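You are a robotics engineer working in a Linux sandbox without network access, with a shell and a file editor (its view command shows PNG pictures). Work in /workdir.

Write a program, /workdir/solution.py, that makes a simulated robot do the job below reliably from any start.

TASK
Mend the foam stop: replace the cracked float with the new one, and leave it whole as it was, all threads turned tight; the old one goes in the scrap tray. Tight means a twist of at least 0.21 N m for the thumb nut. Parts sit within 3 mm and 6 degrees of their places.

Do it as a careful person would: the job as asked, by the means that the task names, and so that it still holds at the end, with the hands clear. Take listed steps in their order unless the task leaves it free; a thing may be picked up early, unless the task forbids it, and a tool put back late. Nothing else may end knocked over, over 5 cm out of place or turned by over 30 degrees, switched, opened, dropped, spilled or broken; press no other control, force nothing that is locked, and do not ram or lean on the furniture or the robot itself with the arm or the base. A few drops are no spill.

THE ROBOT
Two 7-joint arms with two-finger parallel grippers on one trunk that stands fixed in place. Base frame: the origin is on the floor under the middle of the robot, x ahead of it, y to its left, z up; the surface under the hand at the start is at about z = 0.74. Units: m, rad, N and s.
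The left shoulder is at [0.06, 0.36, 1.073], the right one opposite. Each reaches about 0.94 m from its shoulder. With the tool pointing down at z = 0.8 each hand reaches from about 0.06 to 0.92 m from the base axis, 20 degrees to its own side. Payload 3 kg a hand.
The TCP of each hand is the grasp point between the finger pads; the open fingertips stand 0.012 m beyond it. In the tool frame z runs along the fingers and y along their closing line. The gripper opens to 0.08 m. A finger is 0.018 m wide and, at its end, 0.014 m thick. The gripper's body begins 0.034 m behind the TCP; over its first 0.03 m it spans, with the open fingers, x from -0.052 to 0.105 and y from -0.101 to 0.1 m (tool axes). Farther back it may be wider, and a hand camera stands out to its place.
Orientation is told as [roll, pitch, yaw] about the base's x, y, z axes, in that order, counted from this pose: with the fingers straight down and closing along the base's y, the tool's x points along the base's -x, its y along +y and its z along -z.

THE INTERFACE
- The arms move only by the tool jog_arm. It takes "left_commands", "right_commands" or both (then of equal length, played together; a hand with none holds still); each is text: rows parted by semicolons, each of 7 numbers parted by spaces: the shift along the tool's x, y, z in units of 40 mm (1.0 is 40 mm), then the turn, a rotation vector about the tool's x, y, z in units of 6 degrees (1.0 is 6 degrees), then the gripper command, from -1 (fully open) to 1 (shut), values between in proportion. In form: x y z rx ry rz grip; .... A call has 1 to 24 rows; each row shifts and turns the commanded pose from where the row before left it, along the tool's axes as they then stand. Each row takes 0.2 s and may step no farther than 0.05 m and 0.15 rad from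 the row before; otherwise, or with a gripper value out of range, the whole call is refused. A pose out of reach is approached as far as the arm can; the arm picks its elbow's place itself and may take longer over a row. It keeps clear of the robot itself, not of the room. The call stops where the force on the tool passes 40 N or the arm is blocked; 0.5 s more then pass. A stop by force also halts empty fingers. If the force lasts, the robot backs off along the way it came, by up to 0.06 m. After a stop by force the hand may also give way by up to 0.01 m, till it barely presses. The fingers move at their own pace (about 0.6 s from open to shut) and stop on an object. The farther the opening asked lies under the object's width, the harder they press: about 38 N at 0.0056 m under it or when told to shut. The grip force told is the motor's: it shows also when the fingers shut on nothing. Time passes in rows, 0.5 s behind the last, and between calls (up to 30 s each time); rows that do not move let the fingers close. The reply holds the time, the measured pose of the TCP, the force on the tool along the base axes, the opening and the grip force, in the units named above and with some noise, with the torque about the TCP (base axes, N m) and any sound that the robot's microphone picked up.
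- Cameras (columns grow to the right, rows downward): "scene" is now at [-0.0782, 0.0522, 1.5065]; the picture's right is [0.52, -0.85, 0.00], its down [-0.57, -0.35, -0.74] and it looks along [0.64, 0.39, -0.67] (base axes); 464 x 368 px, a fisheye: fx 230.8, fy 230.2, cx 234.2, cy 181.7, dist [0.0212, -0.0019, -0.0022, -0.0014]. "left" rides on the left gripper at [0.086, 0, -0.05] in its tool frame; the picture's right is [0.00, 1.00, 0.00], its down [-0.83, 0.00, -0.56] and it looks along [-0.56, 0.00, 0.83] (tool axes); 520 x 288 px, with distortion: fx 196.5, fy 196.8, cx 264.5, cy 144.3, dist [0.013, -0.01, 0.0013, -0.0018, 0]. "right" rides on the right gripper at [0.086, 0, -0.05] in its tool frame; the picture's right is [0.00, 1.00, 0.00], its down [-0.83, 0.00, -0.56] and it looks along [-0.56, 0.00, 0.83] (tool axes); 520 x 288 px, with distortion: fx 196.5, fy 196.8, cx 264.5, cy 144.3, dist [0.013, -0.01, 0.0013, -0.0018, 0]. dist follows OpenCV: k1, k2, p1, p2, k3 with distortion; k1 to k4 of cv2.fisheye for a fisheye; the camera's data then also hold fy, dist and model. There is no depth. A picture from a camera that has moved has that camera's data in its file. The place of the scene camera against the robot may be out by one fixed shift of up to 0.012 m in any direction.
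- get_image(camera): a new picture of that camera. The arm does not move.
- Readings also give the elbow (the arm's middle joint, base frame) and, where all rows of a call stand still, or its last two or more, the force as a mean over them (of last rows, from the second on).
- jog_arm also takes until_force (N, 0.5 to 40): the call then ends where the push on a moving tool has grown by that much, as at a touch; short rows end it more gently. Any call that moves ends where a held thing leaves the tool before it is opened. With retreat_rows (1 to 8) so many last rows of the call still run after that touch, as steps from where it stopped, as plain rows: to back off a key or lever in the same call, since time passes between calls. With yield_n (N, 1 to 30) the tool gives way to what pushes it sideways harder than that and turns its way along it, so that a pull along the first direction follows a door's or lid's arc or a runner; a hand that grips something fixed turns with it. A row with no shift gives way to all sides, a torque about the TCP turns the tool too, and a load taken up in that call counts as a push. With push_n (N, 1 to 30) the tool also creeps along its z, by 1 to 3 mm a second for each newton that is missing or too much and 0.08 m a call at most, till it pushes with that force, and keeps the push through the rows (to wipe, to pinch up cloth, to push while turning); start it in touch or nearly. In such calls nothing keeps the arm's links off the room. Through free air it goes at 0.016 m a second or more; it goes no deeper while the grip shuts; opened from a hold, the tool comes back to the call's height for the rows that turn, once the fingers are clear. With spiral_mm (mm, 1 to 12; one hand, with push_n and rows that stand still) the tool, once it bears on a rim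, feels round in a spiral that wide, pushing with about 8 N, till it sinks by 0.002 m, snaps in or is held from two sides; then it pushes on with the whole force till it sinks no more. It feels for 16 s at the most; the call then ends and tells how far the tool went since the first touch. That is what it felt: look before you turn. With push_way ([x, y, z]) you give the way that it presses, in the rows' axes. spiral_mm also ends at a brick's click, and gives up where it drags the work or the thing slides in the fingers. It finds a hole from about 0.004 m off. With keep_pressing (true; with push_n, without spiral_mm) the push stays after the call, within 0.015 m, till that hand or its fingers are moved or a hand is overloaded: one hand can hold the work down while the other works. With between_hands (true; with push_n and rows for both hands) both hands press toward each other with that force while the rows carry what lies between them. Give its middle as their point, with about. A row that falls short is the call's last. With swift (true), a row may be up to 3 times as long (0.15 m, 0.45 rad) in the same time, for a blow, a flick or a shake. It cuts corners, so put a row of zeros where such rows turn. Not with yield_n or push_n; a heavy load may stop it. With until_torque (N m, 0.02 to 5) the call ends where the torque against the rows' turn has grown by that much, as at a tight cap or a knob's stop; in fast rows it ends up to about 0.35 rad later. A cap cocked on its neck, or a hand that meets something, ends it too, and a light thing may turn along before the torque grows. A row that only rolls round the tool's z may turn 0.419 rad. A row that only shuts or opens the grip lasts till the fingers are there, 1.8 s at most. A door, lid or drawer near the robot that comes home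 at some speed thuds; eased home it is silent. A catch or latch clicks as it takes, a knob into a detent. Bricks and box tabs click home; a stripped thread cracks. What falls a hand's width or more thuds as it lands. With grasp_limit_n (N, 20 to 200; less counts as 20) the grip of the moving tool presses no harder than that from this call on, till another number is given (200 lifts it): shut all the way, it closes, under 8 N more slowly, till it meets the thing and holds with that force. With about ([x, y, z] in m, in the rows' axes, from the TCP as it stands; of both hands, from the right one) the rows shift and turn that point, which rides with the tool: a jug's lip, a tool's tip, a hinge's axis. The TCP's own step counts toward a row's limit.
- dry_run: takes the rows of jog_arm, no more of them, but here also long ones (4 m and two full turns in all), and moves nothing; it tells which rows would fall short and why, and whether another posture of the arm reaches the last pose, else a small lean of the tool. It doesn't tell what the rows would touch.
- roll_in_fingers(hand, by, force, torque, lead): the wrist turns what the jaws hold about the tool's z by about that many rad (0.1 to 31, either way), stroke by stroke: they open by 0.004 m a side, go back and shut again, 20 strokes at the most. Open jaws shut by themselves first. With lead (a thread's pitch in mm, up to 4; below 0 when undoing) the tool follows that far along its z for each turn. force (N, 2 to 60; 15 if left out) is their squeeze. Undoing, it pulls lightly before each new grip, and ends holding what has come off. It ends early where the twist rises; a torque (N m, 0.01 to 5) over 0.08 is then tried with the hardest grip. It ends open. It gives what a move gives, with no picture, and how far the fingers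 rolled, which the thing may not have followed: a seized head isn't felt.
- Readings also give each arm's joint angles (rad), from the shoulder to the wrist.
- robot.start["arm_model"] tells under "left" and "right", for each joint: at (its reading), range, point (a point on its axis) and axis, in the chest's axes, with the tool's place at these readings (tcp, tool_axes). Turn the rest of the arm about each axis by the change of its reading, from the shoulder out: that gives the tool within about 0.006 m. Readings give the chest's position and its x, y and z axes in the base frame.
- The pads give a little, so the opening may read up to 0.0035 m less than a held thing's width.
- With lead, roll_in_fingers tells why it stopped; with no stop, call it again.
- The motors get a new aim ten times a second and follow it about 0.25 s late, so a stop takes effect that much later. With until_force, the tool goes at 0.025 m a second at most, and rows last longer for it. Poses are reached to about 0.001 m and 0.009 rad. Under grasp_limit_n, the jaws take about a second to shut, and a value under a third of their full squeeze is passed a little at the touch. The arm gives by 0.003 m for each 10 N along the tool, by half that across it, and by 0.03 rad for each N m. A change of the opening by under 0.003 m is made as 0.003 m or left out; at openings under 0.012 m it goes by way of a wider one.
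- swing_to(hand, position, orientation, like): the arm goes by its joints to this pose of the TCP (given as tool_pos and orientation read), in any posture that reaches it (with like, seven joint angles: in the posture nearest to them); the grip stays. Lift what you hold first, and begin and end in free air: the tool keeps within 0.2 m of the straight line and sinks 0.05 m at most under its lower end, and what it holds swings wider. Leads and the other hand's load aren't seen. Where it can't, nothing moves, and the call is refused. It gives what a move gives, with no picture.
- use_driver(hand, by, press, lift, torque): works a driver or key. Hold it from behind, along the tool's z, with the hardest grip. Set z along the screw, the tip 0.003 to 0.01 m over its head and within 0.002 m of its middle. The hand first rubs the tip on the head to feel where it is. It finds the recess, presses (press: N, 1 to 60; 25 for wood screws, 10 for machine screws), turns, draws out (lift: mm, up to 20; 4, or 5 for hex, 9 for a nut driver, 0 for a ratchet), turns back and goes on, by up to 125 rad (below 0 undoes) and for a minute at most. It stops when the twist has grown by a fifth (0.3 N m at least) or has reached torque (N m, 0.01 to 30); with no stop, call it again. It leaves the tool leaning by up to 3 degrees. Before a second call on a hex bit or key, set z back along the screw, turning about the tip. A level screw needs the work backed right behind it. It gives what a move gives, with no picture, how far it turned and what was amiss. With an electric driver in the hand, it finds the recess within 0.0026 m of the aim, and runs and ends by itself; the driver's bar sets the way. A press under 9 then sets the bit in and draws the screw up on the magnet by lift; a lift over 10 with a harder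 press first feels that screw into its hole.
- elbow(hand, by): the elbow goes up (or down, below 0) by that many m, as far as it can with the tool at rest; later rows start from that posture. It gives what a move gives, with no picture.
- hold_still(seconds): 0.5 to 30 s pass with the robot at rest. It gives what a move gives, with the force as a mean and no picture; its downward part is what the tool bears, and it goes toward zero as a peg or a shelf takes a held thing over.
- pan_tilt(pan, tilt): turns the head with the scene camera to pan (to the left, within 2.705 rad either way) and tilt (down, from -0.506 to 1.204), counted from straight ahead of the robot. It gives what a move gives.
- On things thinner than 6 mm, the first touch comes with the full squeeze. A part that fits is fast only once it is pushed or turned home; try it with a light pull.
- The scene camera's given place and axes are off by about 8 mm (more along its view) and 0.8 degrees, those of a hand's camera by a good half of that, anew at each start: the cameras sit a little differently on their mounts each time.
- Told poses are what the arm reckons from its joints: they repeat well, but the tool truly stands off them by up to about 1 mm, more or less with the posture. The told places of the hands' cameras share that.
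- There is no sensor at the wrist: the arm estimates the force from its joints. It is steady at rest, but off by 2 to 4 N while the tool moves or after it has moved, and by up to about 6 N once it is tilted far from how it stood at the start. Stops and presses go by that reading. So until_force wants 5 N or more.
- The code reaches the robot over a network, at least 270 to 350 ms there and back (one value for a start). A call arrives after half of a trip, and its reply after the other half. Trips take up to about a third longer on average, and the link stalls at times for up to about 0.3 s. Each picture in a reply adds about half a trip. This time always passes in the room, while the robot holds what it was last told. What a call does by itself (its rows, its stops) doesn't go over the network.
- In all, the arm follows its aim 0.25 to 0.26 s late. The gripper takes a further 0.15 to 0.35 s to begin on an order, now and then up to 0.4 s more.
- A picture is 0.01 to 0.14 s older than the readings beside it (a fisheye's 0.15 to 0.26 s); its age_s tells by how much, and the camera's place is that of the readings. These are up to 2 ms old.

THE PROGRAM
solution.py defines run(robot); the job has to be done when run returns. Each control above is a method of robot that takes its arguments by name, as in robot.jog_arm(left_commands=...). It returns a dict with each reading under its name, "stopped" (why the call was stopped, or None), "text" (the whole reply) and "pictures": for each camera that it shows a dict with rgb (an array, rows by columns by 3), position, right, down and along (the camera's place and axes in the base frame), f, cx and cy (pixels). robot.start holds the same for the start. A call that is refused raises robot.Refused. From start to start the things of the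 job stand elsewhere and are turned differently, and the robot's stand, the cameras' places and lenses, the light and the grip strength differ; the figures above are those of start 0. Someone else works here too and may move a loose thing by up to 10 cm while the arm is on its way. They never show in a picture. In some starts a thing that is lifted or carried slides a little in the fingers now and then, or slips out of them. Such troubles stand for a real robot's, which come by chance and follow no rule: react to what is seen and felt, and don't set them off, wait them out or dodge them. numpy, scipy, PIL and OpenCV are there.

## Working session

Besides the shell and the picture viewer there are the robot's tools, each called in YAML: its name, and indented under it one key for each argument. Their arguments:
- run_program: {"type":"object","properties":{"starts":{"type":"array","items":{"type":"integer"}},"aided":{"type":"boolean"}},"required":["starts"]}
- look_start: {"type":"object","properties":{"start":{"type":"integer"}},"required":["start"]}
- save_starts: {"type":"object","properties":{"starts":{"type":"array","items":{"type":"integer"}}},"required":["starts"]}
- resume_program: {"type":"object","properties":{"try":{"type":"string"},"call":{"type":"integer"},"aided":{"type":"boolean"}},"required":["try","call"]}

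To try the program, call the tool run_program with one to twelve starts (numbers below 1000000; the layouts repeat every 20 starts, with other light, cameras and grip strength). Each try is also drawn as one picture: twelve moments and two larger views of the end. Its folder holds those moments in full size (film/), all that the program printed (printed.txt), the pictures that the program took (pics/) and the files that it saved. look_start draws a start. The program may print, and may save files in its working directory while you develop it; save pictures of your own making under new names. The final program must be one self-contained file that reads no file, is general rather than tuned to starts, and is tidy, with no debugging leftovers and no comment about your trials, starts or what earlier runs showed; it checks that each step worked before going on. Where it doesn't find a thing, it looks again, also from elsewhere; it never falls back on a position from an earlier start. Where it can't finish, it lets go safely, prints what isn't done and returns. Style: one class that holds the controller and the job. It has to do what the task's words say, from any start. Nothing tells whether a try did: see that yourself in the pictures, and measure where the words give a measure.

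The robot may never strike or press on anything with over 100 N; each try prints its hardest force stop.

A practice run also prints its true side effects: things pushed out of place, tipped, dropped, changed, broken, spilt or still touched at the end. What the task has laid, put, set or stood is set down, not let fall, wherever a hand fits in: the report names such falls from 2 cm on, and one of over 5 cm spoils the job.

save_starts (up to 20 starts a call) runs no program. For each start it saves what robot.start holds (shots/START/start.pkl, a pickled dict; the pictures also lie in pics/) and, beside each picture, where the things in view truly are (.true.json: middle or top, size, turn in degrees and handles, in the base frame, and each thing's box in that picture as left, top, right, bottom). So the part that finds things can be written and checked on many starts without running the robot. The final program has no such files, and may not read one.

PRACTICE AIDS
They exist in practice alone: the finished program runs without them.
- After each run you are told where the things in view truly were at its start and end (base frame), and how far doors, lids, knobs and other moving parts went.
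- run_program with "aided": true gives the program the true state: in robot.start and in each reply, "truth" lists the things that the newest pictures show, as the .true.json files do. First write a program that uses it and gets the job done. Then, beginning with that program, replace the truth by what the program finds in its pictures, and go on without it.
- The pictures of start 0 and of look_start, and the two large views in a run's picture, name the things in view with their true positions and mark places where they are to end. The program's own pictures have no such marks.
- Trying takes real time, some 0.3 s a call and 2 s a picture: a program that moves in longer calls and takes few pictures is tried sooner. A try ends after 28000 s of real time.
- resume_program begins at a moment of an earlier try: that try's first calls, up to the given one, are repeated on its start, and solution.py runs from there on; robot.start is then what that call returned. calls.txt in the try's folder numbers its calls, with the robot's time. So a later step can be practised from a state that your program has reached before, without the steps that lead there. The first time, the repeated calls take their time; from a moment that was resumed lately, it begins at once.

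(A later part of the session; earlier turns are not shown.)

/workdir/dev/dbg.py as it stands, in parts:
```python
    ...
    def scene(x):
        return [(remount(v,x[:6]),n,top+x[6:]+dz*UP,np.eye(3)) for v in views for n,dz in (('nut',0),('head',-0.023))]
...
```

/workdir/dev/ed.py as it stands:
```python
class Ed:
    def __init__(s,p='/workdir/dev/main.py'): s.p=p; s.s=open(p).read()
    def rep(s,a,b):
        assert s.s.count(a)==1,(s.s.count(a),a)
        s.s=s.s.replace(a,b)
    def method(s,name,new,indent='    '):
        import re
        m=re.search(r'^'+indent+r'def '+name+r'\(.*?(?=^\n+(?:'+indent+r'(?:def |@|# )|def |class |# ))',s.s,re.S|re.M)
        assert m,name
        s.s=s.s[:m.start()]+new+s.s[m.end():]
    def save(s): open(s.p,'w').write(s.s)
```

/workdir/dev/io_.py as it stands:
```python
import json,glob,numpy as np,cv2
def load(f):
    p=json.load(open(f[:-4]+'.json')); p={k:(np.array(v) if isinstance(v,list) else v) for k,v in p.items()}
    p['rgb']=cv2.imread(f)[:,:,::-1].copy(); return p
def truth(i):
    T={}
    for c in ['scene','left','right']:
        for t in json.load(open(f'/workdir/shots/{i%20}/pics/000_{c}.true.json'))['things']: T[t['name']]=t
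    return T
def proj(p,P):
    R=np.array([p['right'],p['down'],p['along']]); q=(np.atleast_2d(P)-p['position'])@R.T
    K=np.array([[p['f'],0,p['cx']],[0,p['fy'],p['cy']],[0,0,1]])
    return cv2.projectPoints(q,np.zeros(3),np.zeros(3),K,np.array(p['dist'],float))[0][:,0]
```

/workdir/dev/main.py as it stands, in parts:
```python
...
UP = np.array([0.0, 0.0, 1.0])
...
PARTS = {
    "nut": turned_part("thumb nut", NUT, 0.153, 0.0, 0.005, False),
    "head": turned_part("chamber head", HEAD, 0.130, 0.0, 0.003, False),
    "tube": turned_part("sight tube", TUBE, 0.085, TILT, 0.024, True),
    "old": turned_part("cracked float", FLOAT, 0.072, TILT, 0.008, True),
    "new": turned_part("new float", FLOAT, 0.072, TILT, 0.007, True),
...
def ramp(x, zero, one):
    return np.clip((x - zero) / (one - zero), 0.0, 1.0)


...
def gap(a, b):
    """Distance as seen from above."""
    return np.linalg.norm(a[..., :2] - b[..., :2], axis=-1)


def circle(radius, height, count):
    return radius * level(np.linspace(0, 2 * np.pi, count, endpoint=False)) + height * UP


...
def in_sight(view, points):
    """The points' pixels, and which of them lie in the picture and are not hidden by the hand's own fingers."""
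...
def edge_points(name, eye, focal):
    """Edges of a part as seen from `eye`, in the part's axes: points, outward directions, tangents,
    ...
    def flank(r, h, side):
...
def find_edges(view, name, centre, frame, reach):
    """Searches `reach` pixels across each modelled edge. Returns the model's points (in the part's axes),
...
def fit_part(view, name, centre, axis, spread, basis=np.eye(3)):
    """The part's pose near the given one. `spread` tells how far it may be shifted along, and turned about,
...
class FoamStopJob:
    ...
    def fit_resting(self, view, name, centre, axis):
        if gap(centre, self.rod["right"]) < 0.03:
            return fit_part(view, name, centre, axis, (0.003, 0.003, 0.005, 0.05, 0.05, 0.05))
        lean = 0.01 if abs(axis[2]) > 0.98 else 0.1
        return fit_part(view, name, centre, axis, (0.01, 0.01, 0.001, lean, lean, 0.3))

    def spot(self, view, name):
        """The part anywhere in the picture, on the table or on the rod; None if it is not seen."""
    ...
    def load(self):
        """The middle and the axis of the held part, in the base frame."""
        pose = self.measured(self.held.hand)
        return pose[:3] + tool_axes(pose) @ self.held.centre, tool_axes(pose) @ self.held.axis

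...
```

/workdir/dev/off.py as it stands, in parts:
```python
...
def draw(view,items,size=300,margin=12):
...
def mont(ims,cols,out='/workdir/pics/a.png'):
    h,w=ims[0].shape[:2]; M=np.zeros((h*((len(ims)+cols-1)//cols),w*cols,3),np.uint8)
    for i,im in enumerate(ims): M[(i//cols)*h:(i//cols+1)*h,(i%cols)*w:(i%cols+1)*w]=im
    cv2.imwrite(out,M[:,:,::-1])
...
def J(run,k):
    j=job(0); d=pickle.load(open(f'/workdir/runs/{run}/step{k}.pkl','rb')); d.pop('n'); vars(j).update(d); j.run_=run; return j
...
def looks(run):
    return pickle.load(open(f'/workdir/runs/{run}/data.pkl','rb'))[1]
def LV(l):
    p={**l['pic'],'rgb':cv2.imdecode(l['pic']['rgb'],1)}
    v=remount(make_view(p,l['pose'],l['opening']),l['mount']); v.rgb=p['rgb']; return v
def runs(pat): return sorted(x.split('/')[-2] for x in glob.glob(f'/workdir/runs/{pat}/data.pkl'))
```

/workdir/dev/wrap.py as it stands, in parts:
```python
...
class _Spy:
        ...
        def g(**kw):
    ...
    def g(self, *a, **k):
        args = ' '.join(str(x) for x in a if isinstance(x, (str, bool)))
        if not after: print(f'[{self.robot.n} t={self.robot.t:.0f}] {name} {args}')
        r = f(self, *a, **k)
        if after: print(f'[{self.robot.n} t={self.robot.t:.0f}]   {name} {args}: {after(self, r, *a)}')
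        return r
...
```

View /workdir/pics/a.png

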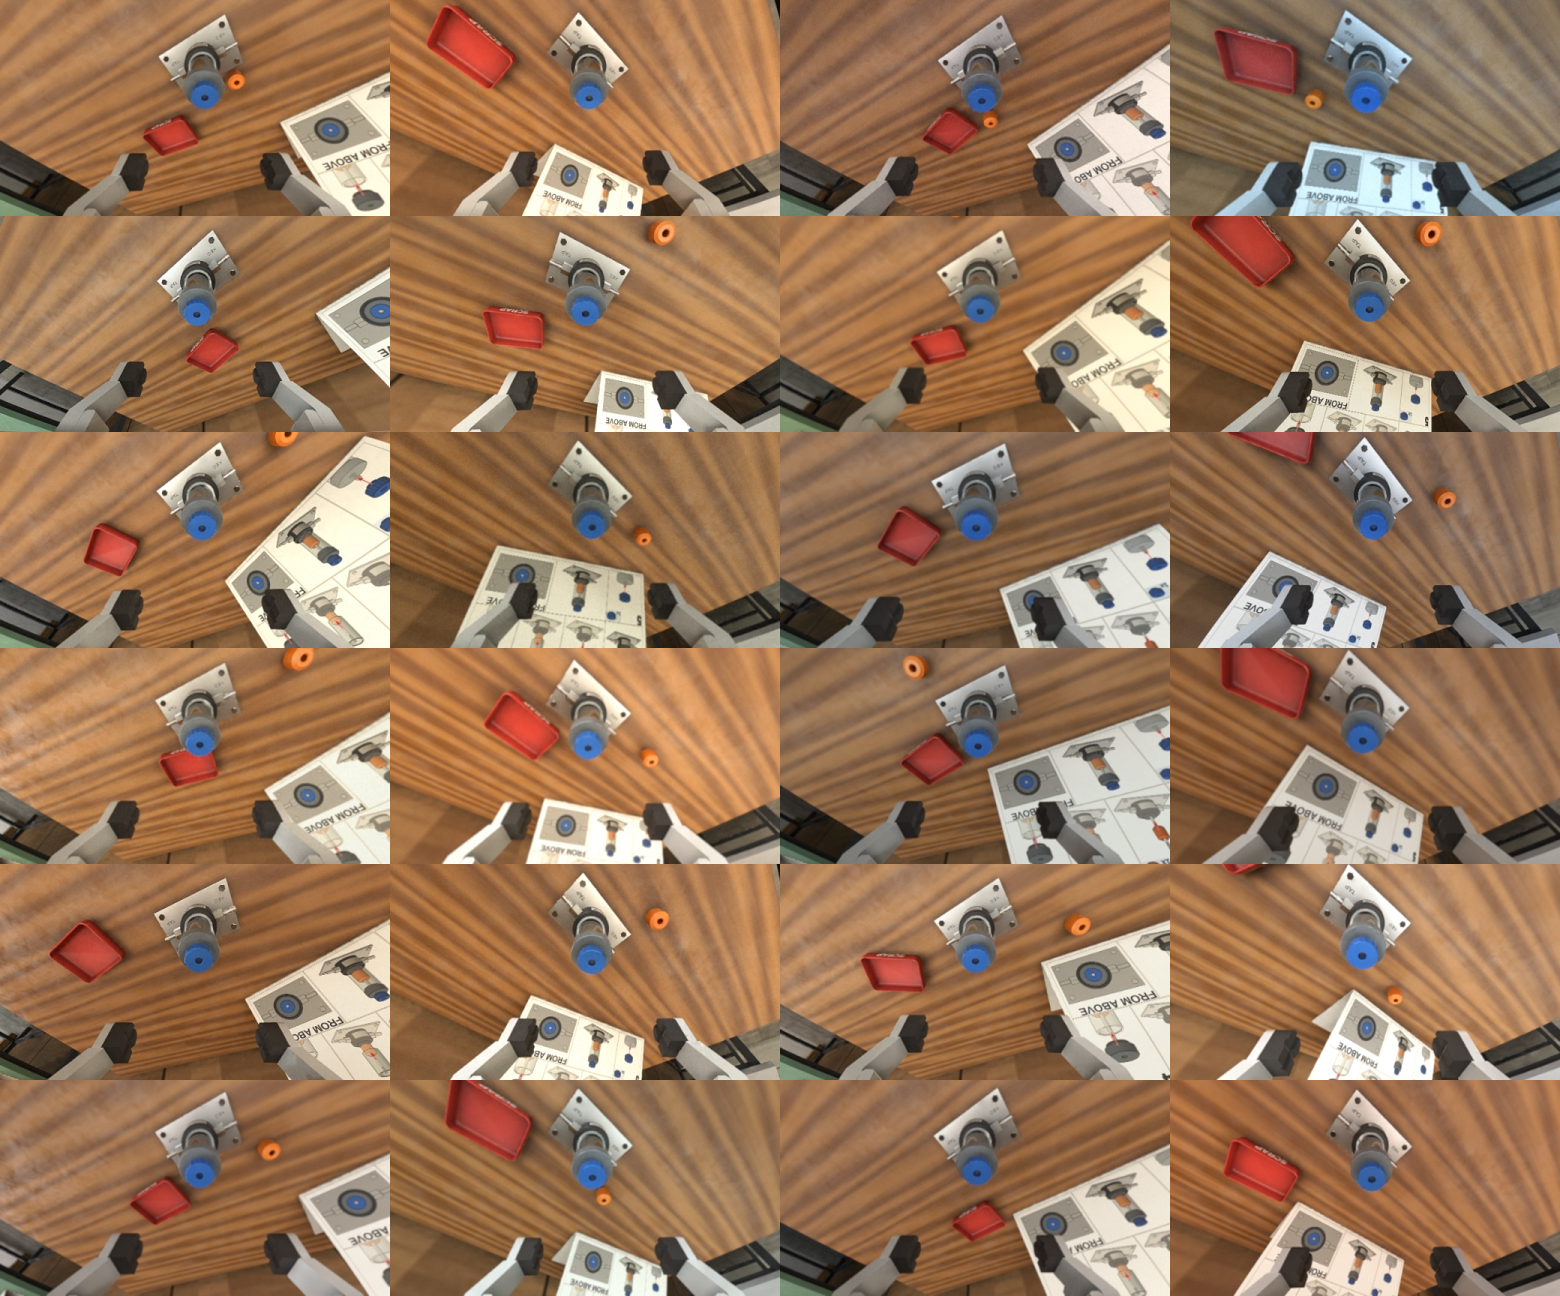

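```bash
cd /workdir; python - <<'E'
import sys; sys.path.insert(0,'/workdir/dev')
from ed import Ed
e=Ed()
a=e.s.index("    wood = ramp(a + b, 0.2, 0.35)"); b=e.s.index("    return SimpleNamespace(\n        lab=")
e.s=e.s[:a]+'''    warm = (a + b > 0.2) & (np.abs(a - b) < 0.25)
    if warm.mean() > 0.1:
        a, b = a + WOOD[0] - np.median(a[warm]), b + WOOD[1] - np.median(b[warm])
    grey = ramp(a, 0.28, 0.14) * ramp(a + b, -0.6, -0.35)
    streak = ramp(cv2.morphologyEx(log.min(axis=2), cv2.MORPH_TOPHAT, np.ones((17, 17), np.uint8)), 0.2, 0.55)
    cues = {
        "wood": ramp(a + b, 0.25, 0.4) * ramp(np.abs(a - b), 0.25, 0.17) * ramp(a + b, 1.1, 0.95),
        "tray": ramp(a - b, 0.3, 0.5) * ramp(a, 0.45, 0.6),
        "nut": ramp(-(a + b), 0.25, 0.6),
        "head": grey * ramp(value, 225, 190),
        "rims": grey * streak,
        "tube": grey * (0.6 + 0.4 * streak),
        "old": ramp(b - a, -0.14, 0.21) * ramp(a + b, 0.2, 0.35) * ramp(np.minimum(a, b - 0.1), 0.5, 0.4),
        "new": ramp(a + b, 0.78, 0.98) * ramp(b - 0.5 * a, 0.0, 0.12) * ramp(a, 0.36, 0.44) * ramp(value, 50, 90),
    }
'''+e.s[b:]
e.rep('''SEEN = ''','''WOOD = (0.32, 0.38)  # the table's colour, to which pictures are balanced: log of red over green, and of green over blue
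SEEN = ''')
e.rep('''    local, outward, tangent, outline = edge_points(name, (view.eye - centre) @ frame, view.focal[0])
''','''    local, outward, tangent, outline = edge_points(name, (view.eye - centre) @ frame, view.focal[0])
''')
e.rep('''        found = [find_edges(*item, reach) for item in scene(x)]
''','''        if any(np.linalg.norm(centre - view.eye) < 0.045 for view, _, centre, _ in scene(x)):
            return x, 0.0
        found = [find_edges(*item, reach) for item in scene(x)]
''')
e.save()
E
cd dev; cat > t13.py <<'E'
# scores of fits from the true pose
from off import *
import collections
R=collections.defaultdict(list)
rng=np.random.default_rng(0)
for run in runs(sys.argv[1]):
    L=looks(run); j=J(run,2)
    for i,l in enumerate(L):
        if l['step']<2: continue
        v=None
        for name in PARTS:
            t=l['truth'].get(name)
            if not t or t['tilt']>3: continue
            c=np.array(t['centre'])
            v=v or LV(l)
            held=l['held'] and l['held']['name']==name
            if not in_sight(v,c[None]+PARTS[name].half*UP)[1][0] or np.linalg.norm(c-v.eye)>0.4: continue
            onrod=gap(c,j.rod['right'])<0.01
            if onrod and not held and l['step'] not in {'new':[6],'tube':[7],'head':[8],'nut':[9,10],'old':[5]}[name]: continue
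            if l['held'] and not held: continue
            d=np.linalg.norm(c-v.eye)
            f=fit_part(v,name,c+rng.normal(0,0.001,3)*[1,1,0]+(j.rod[l['hand']][2]-0.74)*UP,UP,(0.01,0.01,0.003,0.01,0.01,0.01)) if held else j.fit_resting(v,name,c+rng.normal(0,0.001,3)*[1,1,0]+(j.table-0.74)*UP,UP)
            k='held' if held else ('rod' if onrod else 'table')+('_grip' if np.linalg.norm(c-v.tcp)<0.035 else '_near' if d<0.22 else '_far')
            R[name,k].append((f.score,*(1000*(f.centre-c)),run,i))
for k in sorted(R):
    A=np.array([r[:4] for r in R[k]]); o=np.argsort(A[:,0])
    print('%-5s %-11s n=%3d score pct0/10/50'%(*k,len(A)),np.percentile(A[:,0],[0,10,50]).round(2),'xy rms %.1f max %.1f z mean %.1f sd %.1f'%(np.sqrt((A[:,1:3]**2).sum(1).mean()),np.hypot(A[:,1],A[:,2]).max(),A[:,3].mean(),A[:,3].std()),[(R[k][i][4][-2:],R[k][i][5]) for i in o[:3]])
pickle.dump(dict(R),open('/tmp/R.pkl','wb'))
E
time python t13.py '016_*'
```

```text
head  held        n= 59 score pct0/10/50 [0.25 0.29 0.42] xy rms 1.3 max 2.5 z mean -1.7 sd 0.7 [('49', 44), ('52', 44), ('48', 52)]
head  rod_near    n= 10 score pct0/10/50 [0.68 0.69 0.73] xy rms 1.3 max 1.8 z mean -1.9 sd 0.6 [('46', 61), ('49', 47), ('48', 55)]
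head  table_far   n= 67 score pct0/10/50 [0.49 0.57 0.75] xy rms 1.8 max 3.9 z mean -0.4 sd 0.3 [('45', 25), ('47', 41), ('45', 26)]
head  table_grip  n=  9 score pct0/10/50 [0.32 0.41 0.51] xy rms 0.9 max 1.9 z mean -1.7 sd 0.4 [('52', 43), ('48', 51), ('46', 57)]
head  table_near  n= 28 score pct0/10/50 [0.52 0.66 0.76] xy rms 1.1 max 1.8 z mean -1.0 sd 0.5 [('44', 31), ('52', 31), ('44', 33)]
new   held        n= 31 score pct0/10/50 [0.51 0.57 0.69] xy rms 1.1 max 1.9 z mean -1.3 sd 0.4 [('40', 34), ('52', 34), ('52', 33)]
new   rod_far     n= 10 score pct0/10/50 [0.53 0.55 0.61] xy rms 0.7 max 1.2 z mean 1.0 sd 0.9 [('47', 35), ('51', 35), ('46', 41)]
new   table_far   n= 30 score pct0/10/50 [0.26 0.48 0.71] xy rms 1.7 max 3.8 z mean -0.3 sd 0.3 [('40', 23), ('47', 19), ('42', 19)]
new   table_grip  n= 12 score pct0/10/50 [0.59 0.6  0.79] xy rms 1.1 max 1.6 z mean -1.2 sd 0.4 [('51', 31), ('52', 31), ('48', 37)]
new   table_near  n= 13 score pct0/10/50 [0.6  0.7  0.76] xy rms 0.7 max 1.2 z mean -0.5 sd 0.3 [('50', 30), ('42', 46), ('51', 30)]
nut   held        n= 75 score pct0/10/50 [0.31 0.37 0.51] xy rms 1.2 max 2.9 z mean -0.6 sd 0.9 [('50', 13), ('50', 50), ('50', 51)]
nut   rod_near    n= 23 score pct0/10/50 [0.55 0.66 0.82] xy rms 1.0 max 1.4 z mean -0.3 sd 0.9 [('44', 57), ('43', 62), ('40', 57)]
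nut   table_far   n=103 score pct0/10/50 [0.33 0.57 0.8 ] xy rms 2.2 max 6.7 z mean -0.3 sd 0.3 [('45', 23), ('49', 35), ('48', 56)]
nut   table_grip  n= 10 score pct0/10/50 [0.37 0.47 0.56] xy rms 1.6 max 3.0 z mean -0.2 sd 0.6 [('50', 49), ('40', 51), ('52', 49)]
nut   table_near  n= 29 score pct0/10/50 [0.42 0.67 0.77] xy rms 1.3 max 3.4 z mean -0.2 sd 0.5 [('47', 49), ('50', 37), ('43', 15)]
old   held        n= 55 score pct0/10/50 [0.46 0.49 0.63] xy rms 1.0 max 2.1 z mean -1.6 sd 0.6 [('48', 25), ('52', 25), ('48', 30)]
old   rod_far     n=  4 score pct0/10/50 [0.48 0.49 0.53] xy rms 1.0 max 1.5 z mean -0.4 sd 0.1 [('45', 28), ('45', 25), ('45', 27)]
old   rod_grip    n=  2 score pct0/10/50 [0.46 0.47 0.51] xy rms 0.8 max 1.0 z mean -2.1 sd 0.1 [('45', 29), ('45', 26)]
old   table_far   n= 75 score pct0/10/50 [0.24 0.53 0.6 ] xy rms 1.7 max 4.3 z mean -0.3 sd 0.3 [('47', 55), ('47', 41), ('51', 56)]
old   table_near  n= 11 score pct0/10/50 [0.51 0.52 0.62] xy rms 0.9 max 1.3 z mean -0.6 sd 0.3 [('48', 33), ('52', 28), ('40', 28)]
tube  held        n= 70 score pct0/10/50 [0.28 0.33 0.46] xy rms 1.0 max 2.0 z mean -1.3 sd 0.7 [('50', 20), ('50', 39), ('42', 20)]
tube  rod_far     n= 10 score pct0/10/50 [0.5  0.53 0.59] xy rms 1.0 max 1.6 z mean -1.9 sd 0.9 [('51', 41), ('48', 48), ('52', 41)]
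tube  rod_near    n=  1 score pct0/10/50 [0.53 0.53 0.53] xy rms 0.5 max 0.5 z mean -0.4 sd 0.0 [('50', 41)]
tube  table_far   n= 30 score pct0/10/50 [0.52 0.56 0.73] xy rms 1.6 max 3.7 z mean -0.3 sd 0.4 [('49', 29), ('51', 29), ('48', 35)]
tube  table_grip  n= 11 score pct0/10/50 [0.45 0.49 0.61] xy rms 0.9 max 1.7 z mean -1.0 sd 0.6 [('50', 37), ('52', 37), ('51', 37)]
tube  table_near  n= 31 score pct0/10/50 [0.67 0.68 0.75] xy rms 0.9 max 1.5 z mean -0.5 sd 0.6 [('51', 36), ('51', 23), ('43', 34)]
real	0m20.350s
user	0m20.609s
sys	0m0.300s
```

```bash
cd /workdir/dev; cat > t14.py <<'E'
from off import *
ims=[]
for spec in sys.argv[2:]:
    s,i,name=spec.split(':'); run=f'{sys.argv[1]}_start{s}'
    l=looks(run)[int(i)]; v=LV(l); c=np.array(l['truth'][name]['centre'])
    f=fit_part(v,name,c,UP,(0.01,0.01,0.003,0.01,0.01,0.01)); print(spec,round(f.score,2),1000*(f.centre-c))
    ims.append(draw(v,[(name,f.centre,f.axis)],400,8))
mont(ims,4)
E
python t14.py 016 49:44:head 52:43:head 48:52:head 46:61:head 50:13:nut 50:49:nut 40:51:nut 47:49:nut 50:20:tube 50:39:tube 48:25:old 40:34:new
```

```text
49:44:head 0.25 [ 0.442  -0.6853 -1.6912]
52:43:head 0.32 [-0.2924 -0.1211 -2.4777]
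48:52:head 0.26 [-0.5803 -0.4836 -0.4817]
46:61:head 0.67 [-0.8462  0.4507 -1.7385]
50:13:nut 0.31 [ 0.9888 -0.4259 -0.0562]
50:49:nut 0.37 [ 0.6707 -0.9943 -0.4178]
40:51:nut 0.49 [ 2.4771 -1.2687 -0.9531]
47:49:nut 0.41 [ 1.3081  2.2948 -0.8884]
50:20:tube 0.28 [-0.3649 -0.5785 -0.293 ]
50:39:tube 0.28 [-0.1349  0.0744 -0.764 ]
48:25:old 0.46 [-0.2438 -0.2953 -1.185 ]
40:34:new 0.51 [ 0.3737  1.2522 -0.7231]
```

View /workdir/pics/a.png

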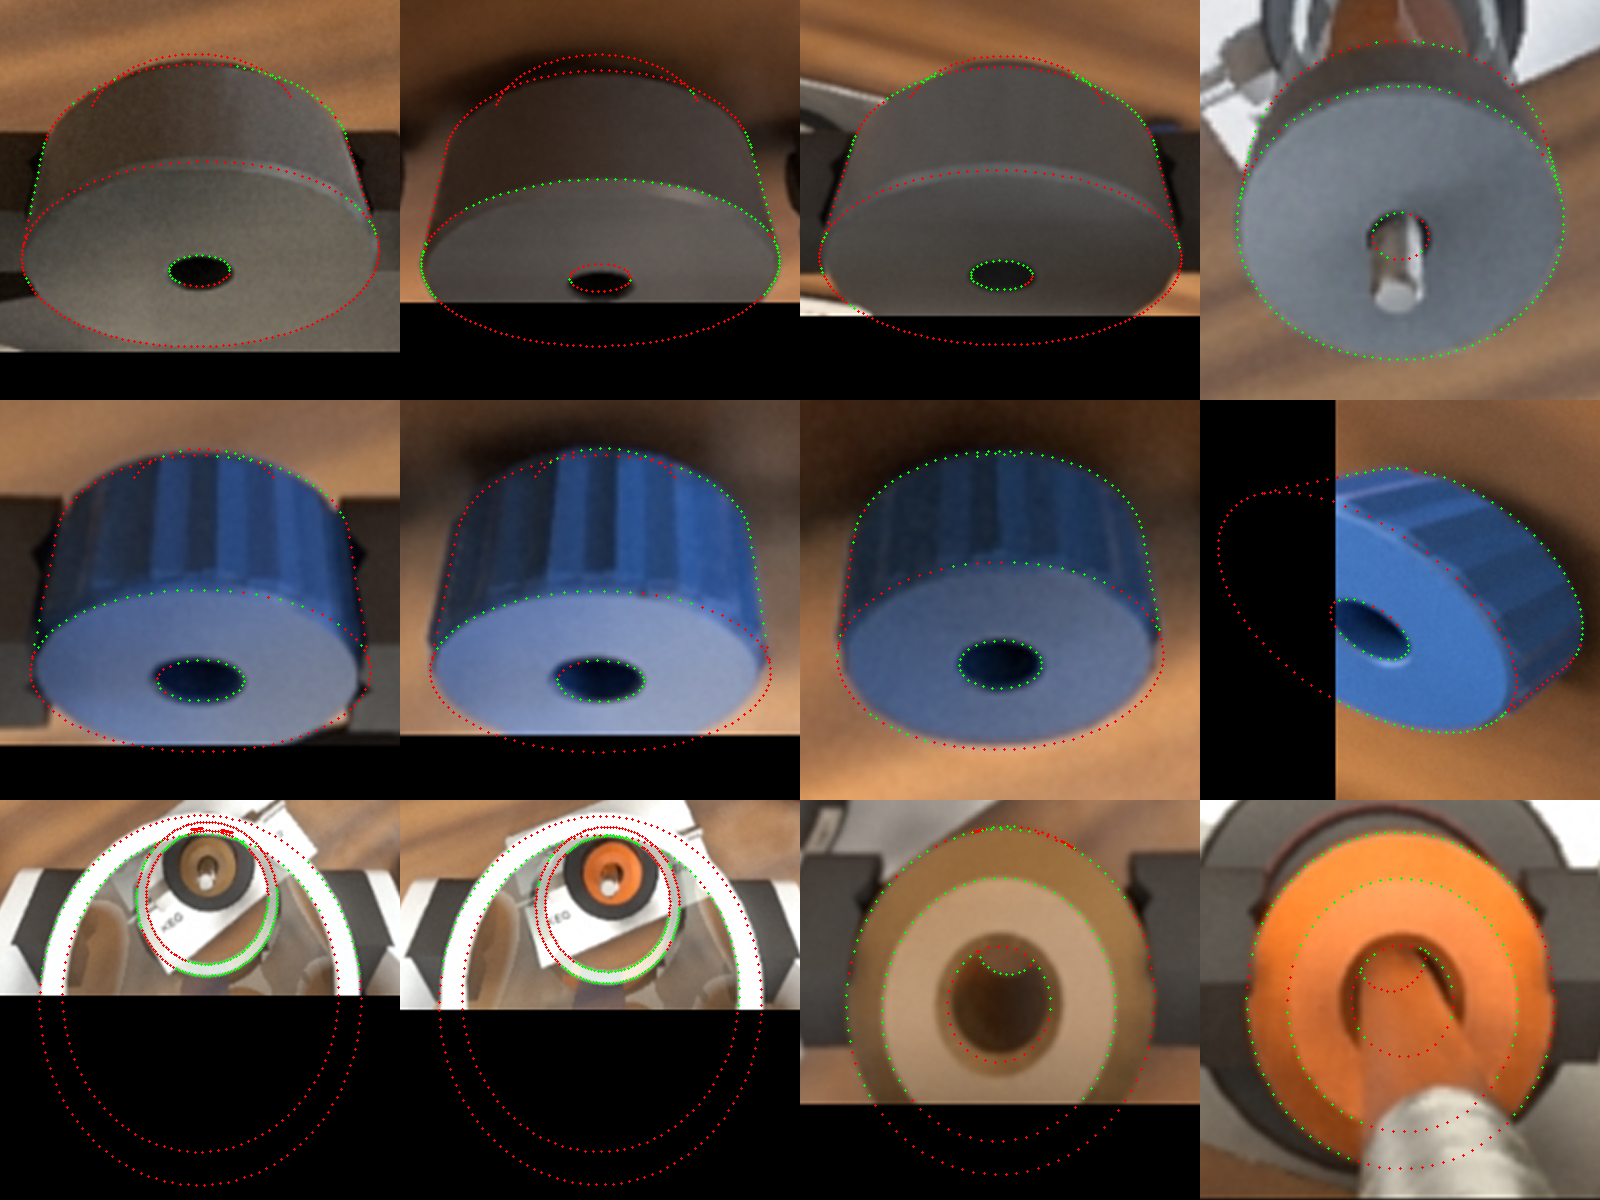

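```bash
cd /workdir/dev; cat > t15.py <<'E'
from off import *
R=pickle.load(open('/tmp/R.pkl','rb')); rng=np.random.default_rng(1)
name=sys.argv[1]; names=['old','new'] if name=='float' else [name]
D=[]; cache={}
for (n,k),rows in R.items():
    if n in names and not k.endswith('far'):
        for i in rng.permutation(len(rows))[:10 if len(names)==1 else 6]:
            run,ix=rows[i][4:]
            if run not in cache: cache[run]=(looks(run),J(run,2))
            l=cache[run][0][ix]; D.append((n,k,LV(l),np.array(l['truth'][n]['centre']),cache[run][1].rod[l['hand']][2]-0.74))
M={
'nut':[(lambda p:[[(p[0],-10),(p[1],-10),(p[1],p[2]),(p[3],p[2]),(p[4],10),(p[0],10)]],[4.2,8.5,-3.5,16.4,16]),
       (lambda p:[[(p[0],-10),(p[1],-10),(p[1],p[2]),(p[3],p[2]),(p[3],p[5]),(p[4],10),(p[0],10)]],[4.2,8.5,-3.5,16.4,15.2,9])],
'head':[(lambda p:[[(p[0],-13),(p[1],-13),(p[1],p[2]),(p[3],p[2]),(p[4],13),(p[0],13)]],[4.6,19,-3.5,27,26.6]),
       (lambda p:[[(p[0],-13),(p[1],-13),(p[1],p[2]),(p[3],p[2]),(p[3],p[5]),(p[4],13),(p[0],13)]],[4.6,19,-3.5,27,26,12])],
'tube':[(lambda p:[[(p[0],h),(p[1],h),(p[1],h+p[2]),(p[0],h+p[2])] for h in (-40,40-p[2])],[22.3,25.2,1])],
'float':[(lambda p:[[(p[0],-19),(p[1],-19),(p[2],-p[3]),(p[2],p[3]),(p[1],19),(p[0],19)]],[6.3,12,17,13.8])],
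}[name]
def ev(f,p,full=False):
    for n in names: PARTS[n].sections=np.array(f(p),float)/1000
    F=[fit_part(v,n,c+dz*UP,UP,(0.01,0.01,0.003,0.005,0.005,0.005)) for n,k,v,c,dz in D]
    if full:
        for kk in sorted({d[1] for d in D}):
            A=np.array([(f.score,*(1000*(f.centre-d[3]-d[4]*UP))) for f,d in zip(F,D) if d[1]==kk])
            print('   ',kk,'score %.2f min %.2f xy %.2f z %.2f sd %.2f'%(A[:,0].mean(),A[:,0].min(),np.sqrt((A[:,1:3]**2).sum(1).mean()),A[:,3].mean(),A[:,3].std()))
    return np.mean([f.score for f in F])
for f,p in M:
    p=np.array(p,float); best=ev(f,p,True); print(p,best)
    for step in (0.6,0.3,0.15):
        for i in range(len(p)):
            for s in (step,-step):
                ok=False
                for _ in range(4):
                    q=p.copy(); q[i]+=s; e=ev(f,q)
                    if e>best+0.001: best,p,ok=e,q,True
                    else: break
                if ok: break
    print(name,p,best); ev(f,p,True)
E
(python t15.py nut; python t15.py tube) > /tmp/o1 2>&1 & (python t15.py head; python t15.py float) > /tmp/o2 2>&1; wait; cat /tmp/o1 /tmp/o2
```

```text
    held score 0.52 min 0.38 xy 1.20 z 0.12 sd 0.35
    rod_near score 0.73 min 0.59 xy 1.31 z 1.13 sd 0.36
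    table_grip score 0.57 min 0.42 xy 1.86 z 0.44 sd 0.39
    table_near score 0.77 min 0.71 xy 2.19 z 1.50 sd 0.78
[ 4.2  8.5 -3.5 16.4 16. ] 0.6486466952259672
nut [ 4.2  9.1 -3.2 16.4 16. ] 0.6564122063671733
    held score 0.53 min 0.35 xy 1.64 z 0.38 sd 0.38
    rod_near score 0.74 min 0.57 xy 1.54 z 1.41 sd 0.39
    table_grip score 0.58 min 0.40 xy 2.33 z 0.75 sd 0.44
    table_near score 0.78 min 0.71 xy 2.42 z 1.67 sd 0.84
    held score 0.48 min 0.32 xy 1.97 z 0.84 sd 0.32
    rod_near score 0.63 min 0.44 xy 1.71 z 2.14 sd 0.48
    table_grip score 0.55 min 0.43 xy 2.40 z 1.03 sd 0.33
    table_near score 0.62 min 0.53 xy 2.26 z 1.91 sd 0.85
[ 4.2  8.5 -3.5 16.4 15.2  9. ] 0.5704561076511931
nut [ 4.2  9.1 -3.8 16.4 16.4  8.1] 0.661627954160541
    held score 0.53 min 0.36 xy 0.84 z -0.30 sd 0.39
    rod_near score 0.75 min 0.52 xy 0.94 z 0.12 sd 0.27
    table_grip score 0.58 min 0.40 xy 1.26 z 0.01 sd 0.44
    table_near score 0.79 min 0.68 xy 1.53 z 0.17 sd 0.71
    held score 0.38 min 0.25 xy 1.26 z 0.38 sd 0.63
    rod_near score 0.46 min 0.46 xy 0.34 z -0.27 sd 0.00
    table_grip score 0.48 min 0.37 xy 0.88 z 0.56 sd 0.30
    table_near score 0.66 min 0.60 xy 0.87 z 1.62 sd 1.08
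[22.3 25.2  1. ] 0.5061767165508674
tube [21.7 25.2  1.6] 0.6900119996633541
    held score 0.57 min 0.40 xy 1.21 z 0.90 sd 0.47
    rod_near score 0.56 min 0.56 xy 0.51 z 2.11 sd 0.00
    table_grip score 0.71 min 0.57 xy 0.83 z 0.77 sd 0.36
    table_near score 0.80 min 0.67 xy 1.06 z 2.06 sd 0.70
    held score 0.42 min 0.27 xy 0.89 z -0.94 sd 0.38
    rod_near score 0.71 min 0.65 xy 1.50 z -1.13 sd 0.65
    table_grip score 0.48 min 0.32 xy 1.03 z -0.92 sd 0.34
    table_near score 0.78 min 0.71 xy 1.15 z -0.95 sd 0.55
[ 4.6 19.  -3.5 27.  26.6] 0.6003204769759632
head [ 4.3  18.1  -3.2  26.55 26.6 ] 0.6402549680121191
    held score 0.47 min 0.32 xy 1.11 z -0.67 sd 0.32
    rod_near score 0.71 min 0.65 xy 1.33 z -0.54 sd 0.63
    table_grip score 0.58 min 0.44 xy 0.97 z -0.75 sd 0.31
    table_near score 0.79 min 0.69 xy 1.06 z -0.48 sd 0.55
    held score 0.47 min 0.31 xy 0.99 z -0.69 sd 0.42
    rod_near score 0.68 min 0.65 xy 1.11 z -0.37 sd 0.34
    table_grip score 0.56 min 0.42 xy 1.25 z -0.62 sd 0.35
    table_near score 0.73 min 0.68 xy 1.23 z -0.45 sd 0.20
[ 4.6 19.  -3.5 27.  26.  12. ] 0.6111354900015805
head [ 4.6 19.6 -4.1 27.  26.  12. ] 0.6312863165666561
    held score 0.50 min 0.36 xy 1.22 z -0.82 sd 0.43
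    rod_near score 0.68 min 0.64 xy 1.22 z -0.51 sd 0.36
    table_grip score 0.61 min 0.47 xy 1.34 z -0.67 sd 0.34
    table_near score 0.73 min 0.68 xy 1.29 z -0.58 sd 0.23
    held score 0.65 min 0.49 xy 1.17 z -0.81 sd 0.43
    rod_grip score 0.56 min 0.52 xy 0.88 z -1.07 sd 0.09
    table_grip score 0.79 min 0.63 xy 1.05 z -0.80 sd 0.39
    table_near score 0.59 min 0.42 xy 0.77 z -0.44 sd 0.42
[ 6.3 12.  17.  13.8] 0.6478067258417878
float [ 6.6 12.  17.  13.8] 0.6764914524387913
    held score 0.71 min 0.55 xy 1.17 z -0.87 sd 0.40
    rod_grip score 0.58 min 0.54 xy 0.87 z -1.17 sd 0.10
    table_grip score 0.84 min 0.65 xy 1.06 z -0.85 sd 0.42
    table_near score 0.58 min 0.42 xy 0.76 z -0.44 sd 0.43
```

```bash
cd /workdir; python - <<'E'
import sys; sys.path.insert(0,'/workdir/dev')
from ed import Ed
e=Ed()
e.rep("NUT = [[(4.2, -10), (9, -10), (9, -3.5), (16.4, -3.5), (16.4, 10), (4.2, 10)]]","NUT = [[(4.2, -10), (9, -10), (9, -3.7), (16.4, -3.7), (16.4, 10), (4.2, 10)]]")
e.rep("HEAD = [[(4.6, -13), (20, -13), (20, -3.5), (27, -3.5), (26.6, 13), (4.6, 13)]]","HEAD = [[(4.3, -13), (18, -13), (18, -3.2), (26.6, -3.2), (26.5, 13), (4.3, 13)]]")
e.rep("[[(22.3, h), (25.5, h), (25.5, h + 1), (22.3, h + 1)] for h in (-40, 39)]","[[(21.9, h), (25.3, h), (25.3, h + 1.4), (21.9, h + 1.4)] for h in (-40, 38.6)]")
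e.rep("FLOAT = [[(5.3, -19), (12, -19), (17, -13.8), (17, 13.8), (12, 19), (5.3, 19)]]","FLOAT = [[(6.6, -19), (12, -19), (17, -13.8), (17, 13.8), (12, 19), (6.6, 19)]]")
e.rep("flank(kind.radius - 0.0023,","flank(kind.radius - 0.002,")
e.save()
E
cd dev; cat > t16.py <<'E'
# spot: detection and false hits
from off import *
import collections
R=collections.defaultdict(list); FP=collections.defaultdict(list)
part=int(sys.argv[2])
for run in runs(sys.argv[1])[part::2]:
    L=looks(run)
    for i,l in list(enumerate(L))[12::3]:
        if l['step']<2: continue
        j=J(run,l['step']); v=LV(l)
        if l['held']: continue
        for name in PARTS:
            t=l['truth'].get(name)
            if not t: continue
            c=np.array(t['centre']); onrod=gap(c,j.rod['right'])<0.01
            j.parts={n:SimpleNamespace(centre=np.array(l['truth'][n]['centre']),axis=UP) if n in l['truth'] and n!=name else None for n in PARTS}
            if onrod: continue
            vis=in_sight(v,c+circle(PARTS[name].radius,0,8))[1].all() and np.linalg.norm(c-v.eye)<0.4
            log=[]; fr=j.fit_resting
            j.fit_resting=lambda *a:(log.append(fr(*a)),log[-1])[1]
            f=j.spot(v,name); del j.fit_resting
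            fp=max([(g.score,tuple(g.centre.round(3))) for g in log if gap(g.centre,c)>0.025]+[(0,None)])
            FP[name].append((fp[0],run[-2:],i,fp[1]))
            if vis:
                ok=f is not None and gap(f.centre,c)<0.008
                R[name].append((ok,ok and (f.axis[2]>0.98 or PARTS[name].reversible and f.axis[2]<-0.98)==(t['tilt']<5),run[-2:],i,round(np.linalg.norm(c-v.eye),2)))
for n in PARTS:
    print(n,len(R[n]),'missed',[r[2:] for r in R[n] if not r[0]],'wrong axis',[r[2:] for r in R[n] if r[0] and not r[1]])
    print('   false',[(round(float(a[0]),2),a[1],a[2],np.array(a[3])) for a in sorted(FP[n],key=lambda a:-a[0])[:5]])
E
python t16.py '016_*' 0 > /tmp/o1 2>&1 & python t16.py '016_*' 1 > /tmp/o2 2>&1; wait; cat /tmp/o1 /tmp/o2 | sed 's/np.float64//g; s/array//g'; python t13.py '016_*' | grep -E 'tube|head' | cut -c1-110
```

```text
Traceback (most recent call last):
  File "/workdir/dev/t16.py", line 22, in <module>
    fp=max([(g.score,tuple(g.centre.round(3))) for g in log if gap(g.centre,c)>0.025]+[(0,None)])
TypeError: '>' not supported between instances of 'NoneType' and 'tuple'
Traceback (most recent call last):
  File "/workdir/dev/t16.py", line 22, in <module>
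    fp=max([(g.score,tuple(g.centre.round(3))) for g in log if gap(g.centre,c)>0.025]+[(0,None)])
TypeError: '>' not supported between instances of 'NoneType' and 'tuple'
head  held        n= 59 score pct0/10/50 [0.31 0.35 0.47] xy rms 1.2 max 2.1 z mean -1.3 sd 0.7 [('52', 44), (
head  rod_near    n= 10 score pct0/10/50 [0.68 0.69 0.74] xy rms 1.1 max 1.6 z mean -1.0 sd 0.6 [('46', 61), (
head  table_far   n= 67 score pct0/10/50 [0.51 0.61 0.77] xy rms 2.0 max 4.2 z mean -0.3 sd 0.3 [('45', 25), (
head  table_grip  n=  9 score pct0/10/50 [0.44 0.5  0.61] xy rms 1.0 max 1.7 z mean -1.5 sd 0.4 [('52', 43), (
head  table_near  n= 28 score pct0/10/50 [0.59 0.69 0.78] xy rms 1.2 max 1.9 z mean -0.7 sd 0.5 [('44', 31), (
tube  held        n= 70 score pct0/10/50 [0.37 0.42 0.58] xy rms 1.0 max 2.0 z mean -0.5 sd 0.7 [('50', 39), (
tube  rod_far     n= 10 score pct0/10/50 [0.53 0.55 0.62] xy rms 1.0 max 1.7 z mean 0.5 sd 0.7 [('51', 41), ('
tube  rod_near    n=  1 score pct0/10/50 [0.56 0.56 0.56] xy rms 0.6 max 0.6 z mean 1.6 sd 0.0 [('50', 41)]
tube  table_far   n= 30 score pct0/10/50 [0.54 0.62 0.78] xy rms 1.6 max 3.5 z mean -0.1 sd 0.3 [('49', 29), (
tube  table_grip  n= 11 score pct0/10/50 [0.55 0.6  0.74] xy rms 0.9 max 1.7 z mean -0.4 sd 0.5 [('50', 37), (
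tube  table_near  n= 31 score pct0/10/50 [0.71 0.77 0.81] xy rms 0.9 max 1.5 z mean 0.0 sd 0.4 [('43', 35), ('
```

```bash
cd /workdir/dev; sed -i 's/+\[(0,None)\])/+[(0,None)],key=lambda a:a[0])/' t16.py; python t16.py '016_*' 0 > /tmp/o1 2>&1 & python t16.py '016_*' 1 > /tmp/o2 2>&1; wait; cat /tmp/o1 /tmp/o2 | sed 's/np.float64//g; s/array//g'
```

```text
nut 22 missed [] wrong axis []
   false [(0.0, '40', 15, ([0.526, 0.1  , 0.892])), (0.0, '40', 30, ([0.526, 0.1  , 0.892])), (0.0, '40', 36, ([0.526, 0.1  , 0.892])), (0.0, '40', 42, ([0.526, 0.1  , 0.892])), (0.0, '40', 51, ([0.526, 0.1  , 0.892]))]
head 10 missed [('43', 51, (0.1))] wrong axis []
   false [(0.41, '40', 30, ([0.383, 0.04 , 0.766])), (0.32, '45', 27, ([0.539, 0.093, 0.766])), (0.32, '40', 42, ([0.547, 0.039, 0.766])), (0.29, '43', 30, ([ 0.606, -0.13 ,  0.766])), (0.28, '47', 36, ([0.593, 0.13 , 0.767]))]
tube 8 missed [] wrong axis []
   false [(0.21, '45', 24, ([0.526, 0.052, 0.831])), (0.2, '47', 36, ([0.615, 0.046, 0.765])), (0.2, '45', 27, ([0.516, 0.096, 0.765])), (0.19, '49', 30, ([0.517, 0.184, 0.765])), (0.18, '43', 36, ([ 0.614, -0.068,  0.764]))]
old 6 missed [('40', 30, (0.29)), ('43', 63, (0.34)), ('47', 36, (0.33)), ('49', 30, (0.38)), ('51', 36, (0.34)), ('51', 57, (0.36))] wrong axis []
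   false [(0.42, '47', 42, ([ 0.64 , -0.064,  0.757])), (0.38, '49', 48, ([0.62 , 0.017, 0.756])), (0.36, '43', 63, ([1.069, 0.145, 0.756])), (0.27, '47', 36, ([0.625, 0.1  , 0.811])), (0.22, '43', 33, ([ 0.473, -0.171,  0.756]))]
new 12 missed [] wrong axis [('43', 39, (0.11))]
   false [(0.28, '43', 15, ([ 0.515, -0.041,  0.756])), (0.28, '40', 30, ([ 0.732, -0.004,  0.756])), (0.08, '47', 15, ([ 0.69 , -0.044,  0.757])), (0.0, '40', 15, ([0.526, 0.1  , 0.811])), (0.0, '43', 30, ([ 0.807, -0.013,  0.758]))]
nut 33 missed [] wrong axis []
   false [(0.0, '42', 15, ([0.625, 0.001, 0.892])), (0.0, '42', 24, ([0.625, 0.001, 0.892])), (0.0, '42', 27, ([0.625, 0.001, 0.892])), (0.0, '42', 30, ([0.625, 0.001, 0.892])), (0.0, '42', 33, ([0.625, 0.001, 0.892]))]
head 18 missed [('42', 108, (0.35)), ('46', 57, (0.1)), ('48', 51, (0.09))] wrong axis []
   false [(0.42, '44', 45, ([0.52 , 0.059, 0.766])), (0.42, '50', 30, ([0.94 , 0.172, 0.766])), (0.4, '46', 54, ([0.543, 0.194, 0.766])), (0.35, '48', 48, ([0.653, 0.135, 0.766])), (0.35, '42', 78, ([0.412, 0.657, 0.766]))]
tube 14 missed [] wrong axis []
   false [(0.26, '42', 81, ([ 0.615, -0.055,  0.765])), (0.25, '42', 30, ([0.644, 0.055, 0.765])), (0.22, '42', 48, ([ 0.625, -0.033,  0.765])), (0.21, '46', 33, ([ 0.532, -0.266,  0.765])), (0.21, '42', 42, ([ 0.616, -0.051,  0.765]))]
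old 18 missed [('42', 45, (0.4)), ('42', 54, (0.35)), ('42', 63, (0.39)), ('42', 69, (0.33)), ('42', 75, (0.39)), ('42', 87, (0.39)), ('44', 45, (0.36)), ('46', 54, (0.36)), ('48', 33, (0.18)), ('48', 36, (0.26)), ('50', 36, (0.4)), ('52', 54, (0.35))] wrong axis [('46', 48, (0.28))]
   false [(0.4, '42', 105, ([ 0.601, -0.085,  0.757])), (0.39, '44', 45, ([0.527, 0.1  , 0.891])), (0.37, '42', 69, ([ 0.958, -0.015,  0.757])), (0.34, '46', 54, ([0.875, 0.065, 0.757])), (0.34, '48', 48, ([ 1.065, -0.014,  0.757]))]
new 11 missed [] wrong axis []
   false [(0.2, '52', 15, ([0.368, 0.034, 0.756])), (0.0, '42', 15, ([0.625, 0.001, 0.811])), (0.0, '42', 24, ([0.625, 0.001, 0.811])), (0.0, '42', 27, ([0.625, 0.001, 0.811])), (0.0, '42', 30, ([0.625, 0.001, 0.811]))]
```

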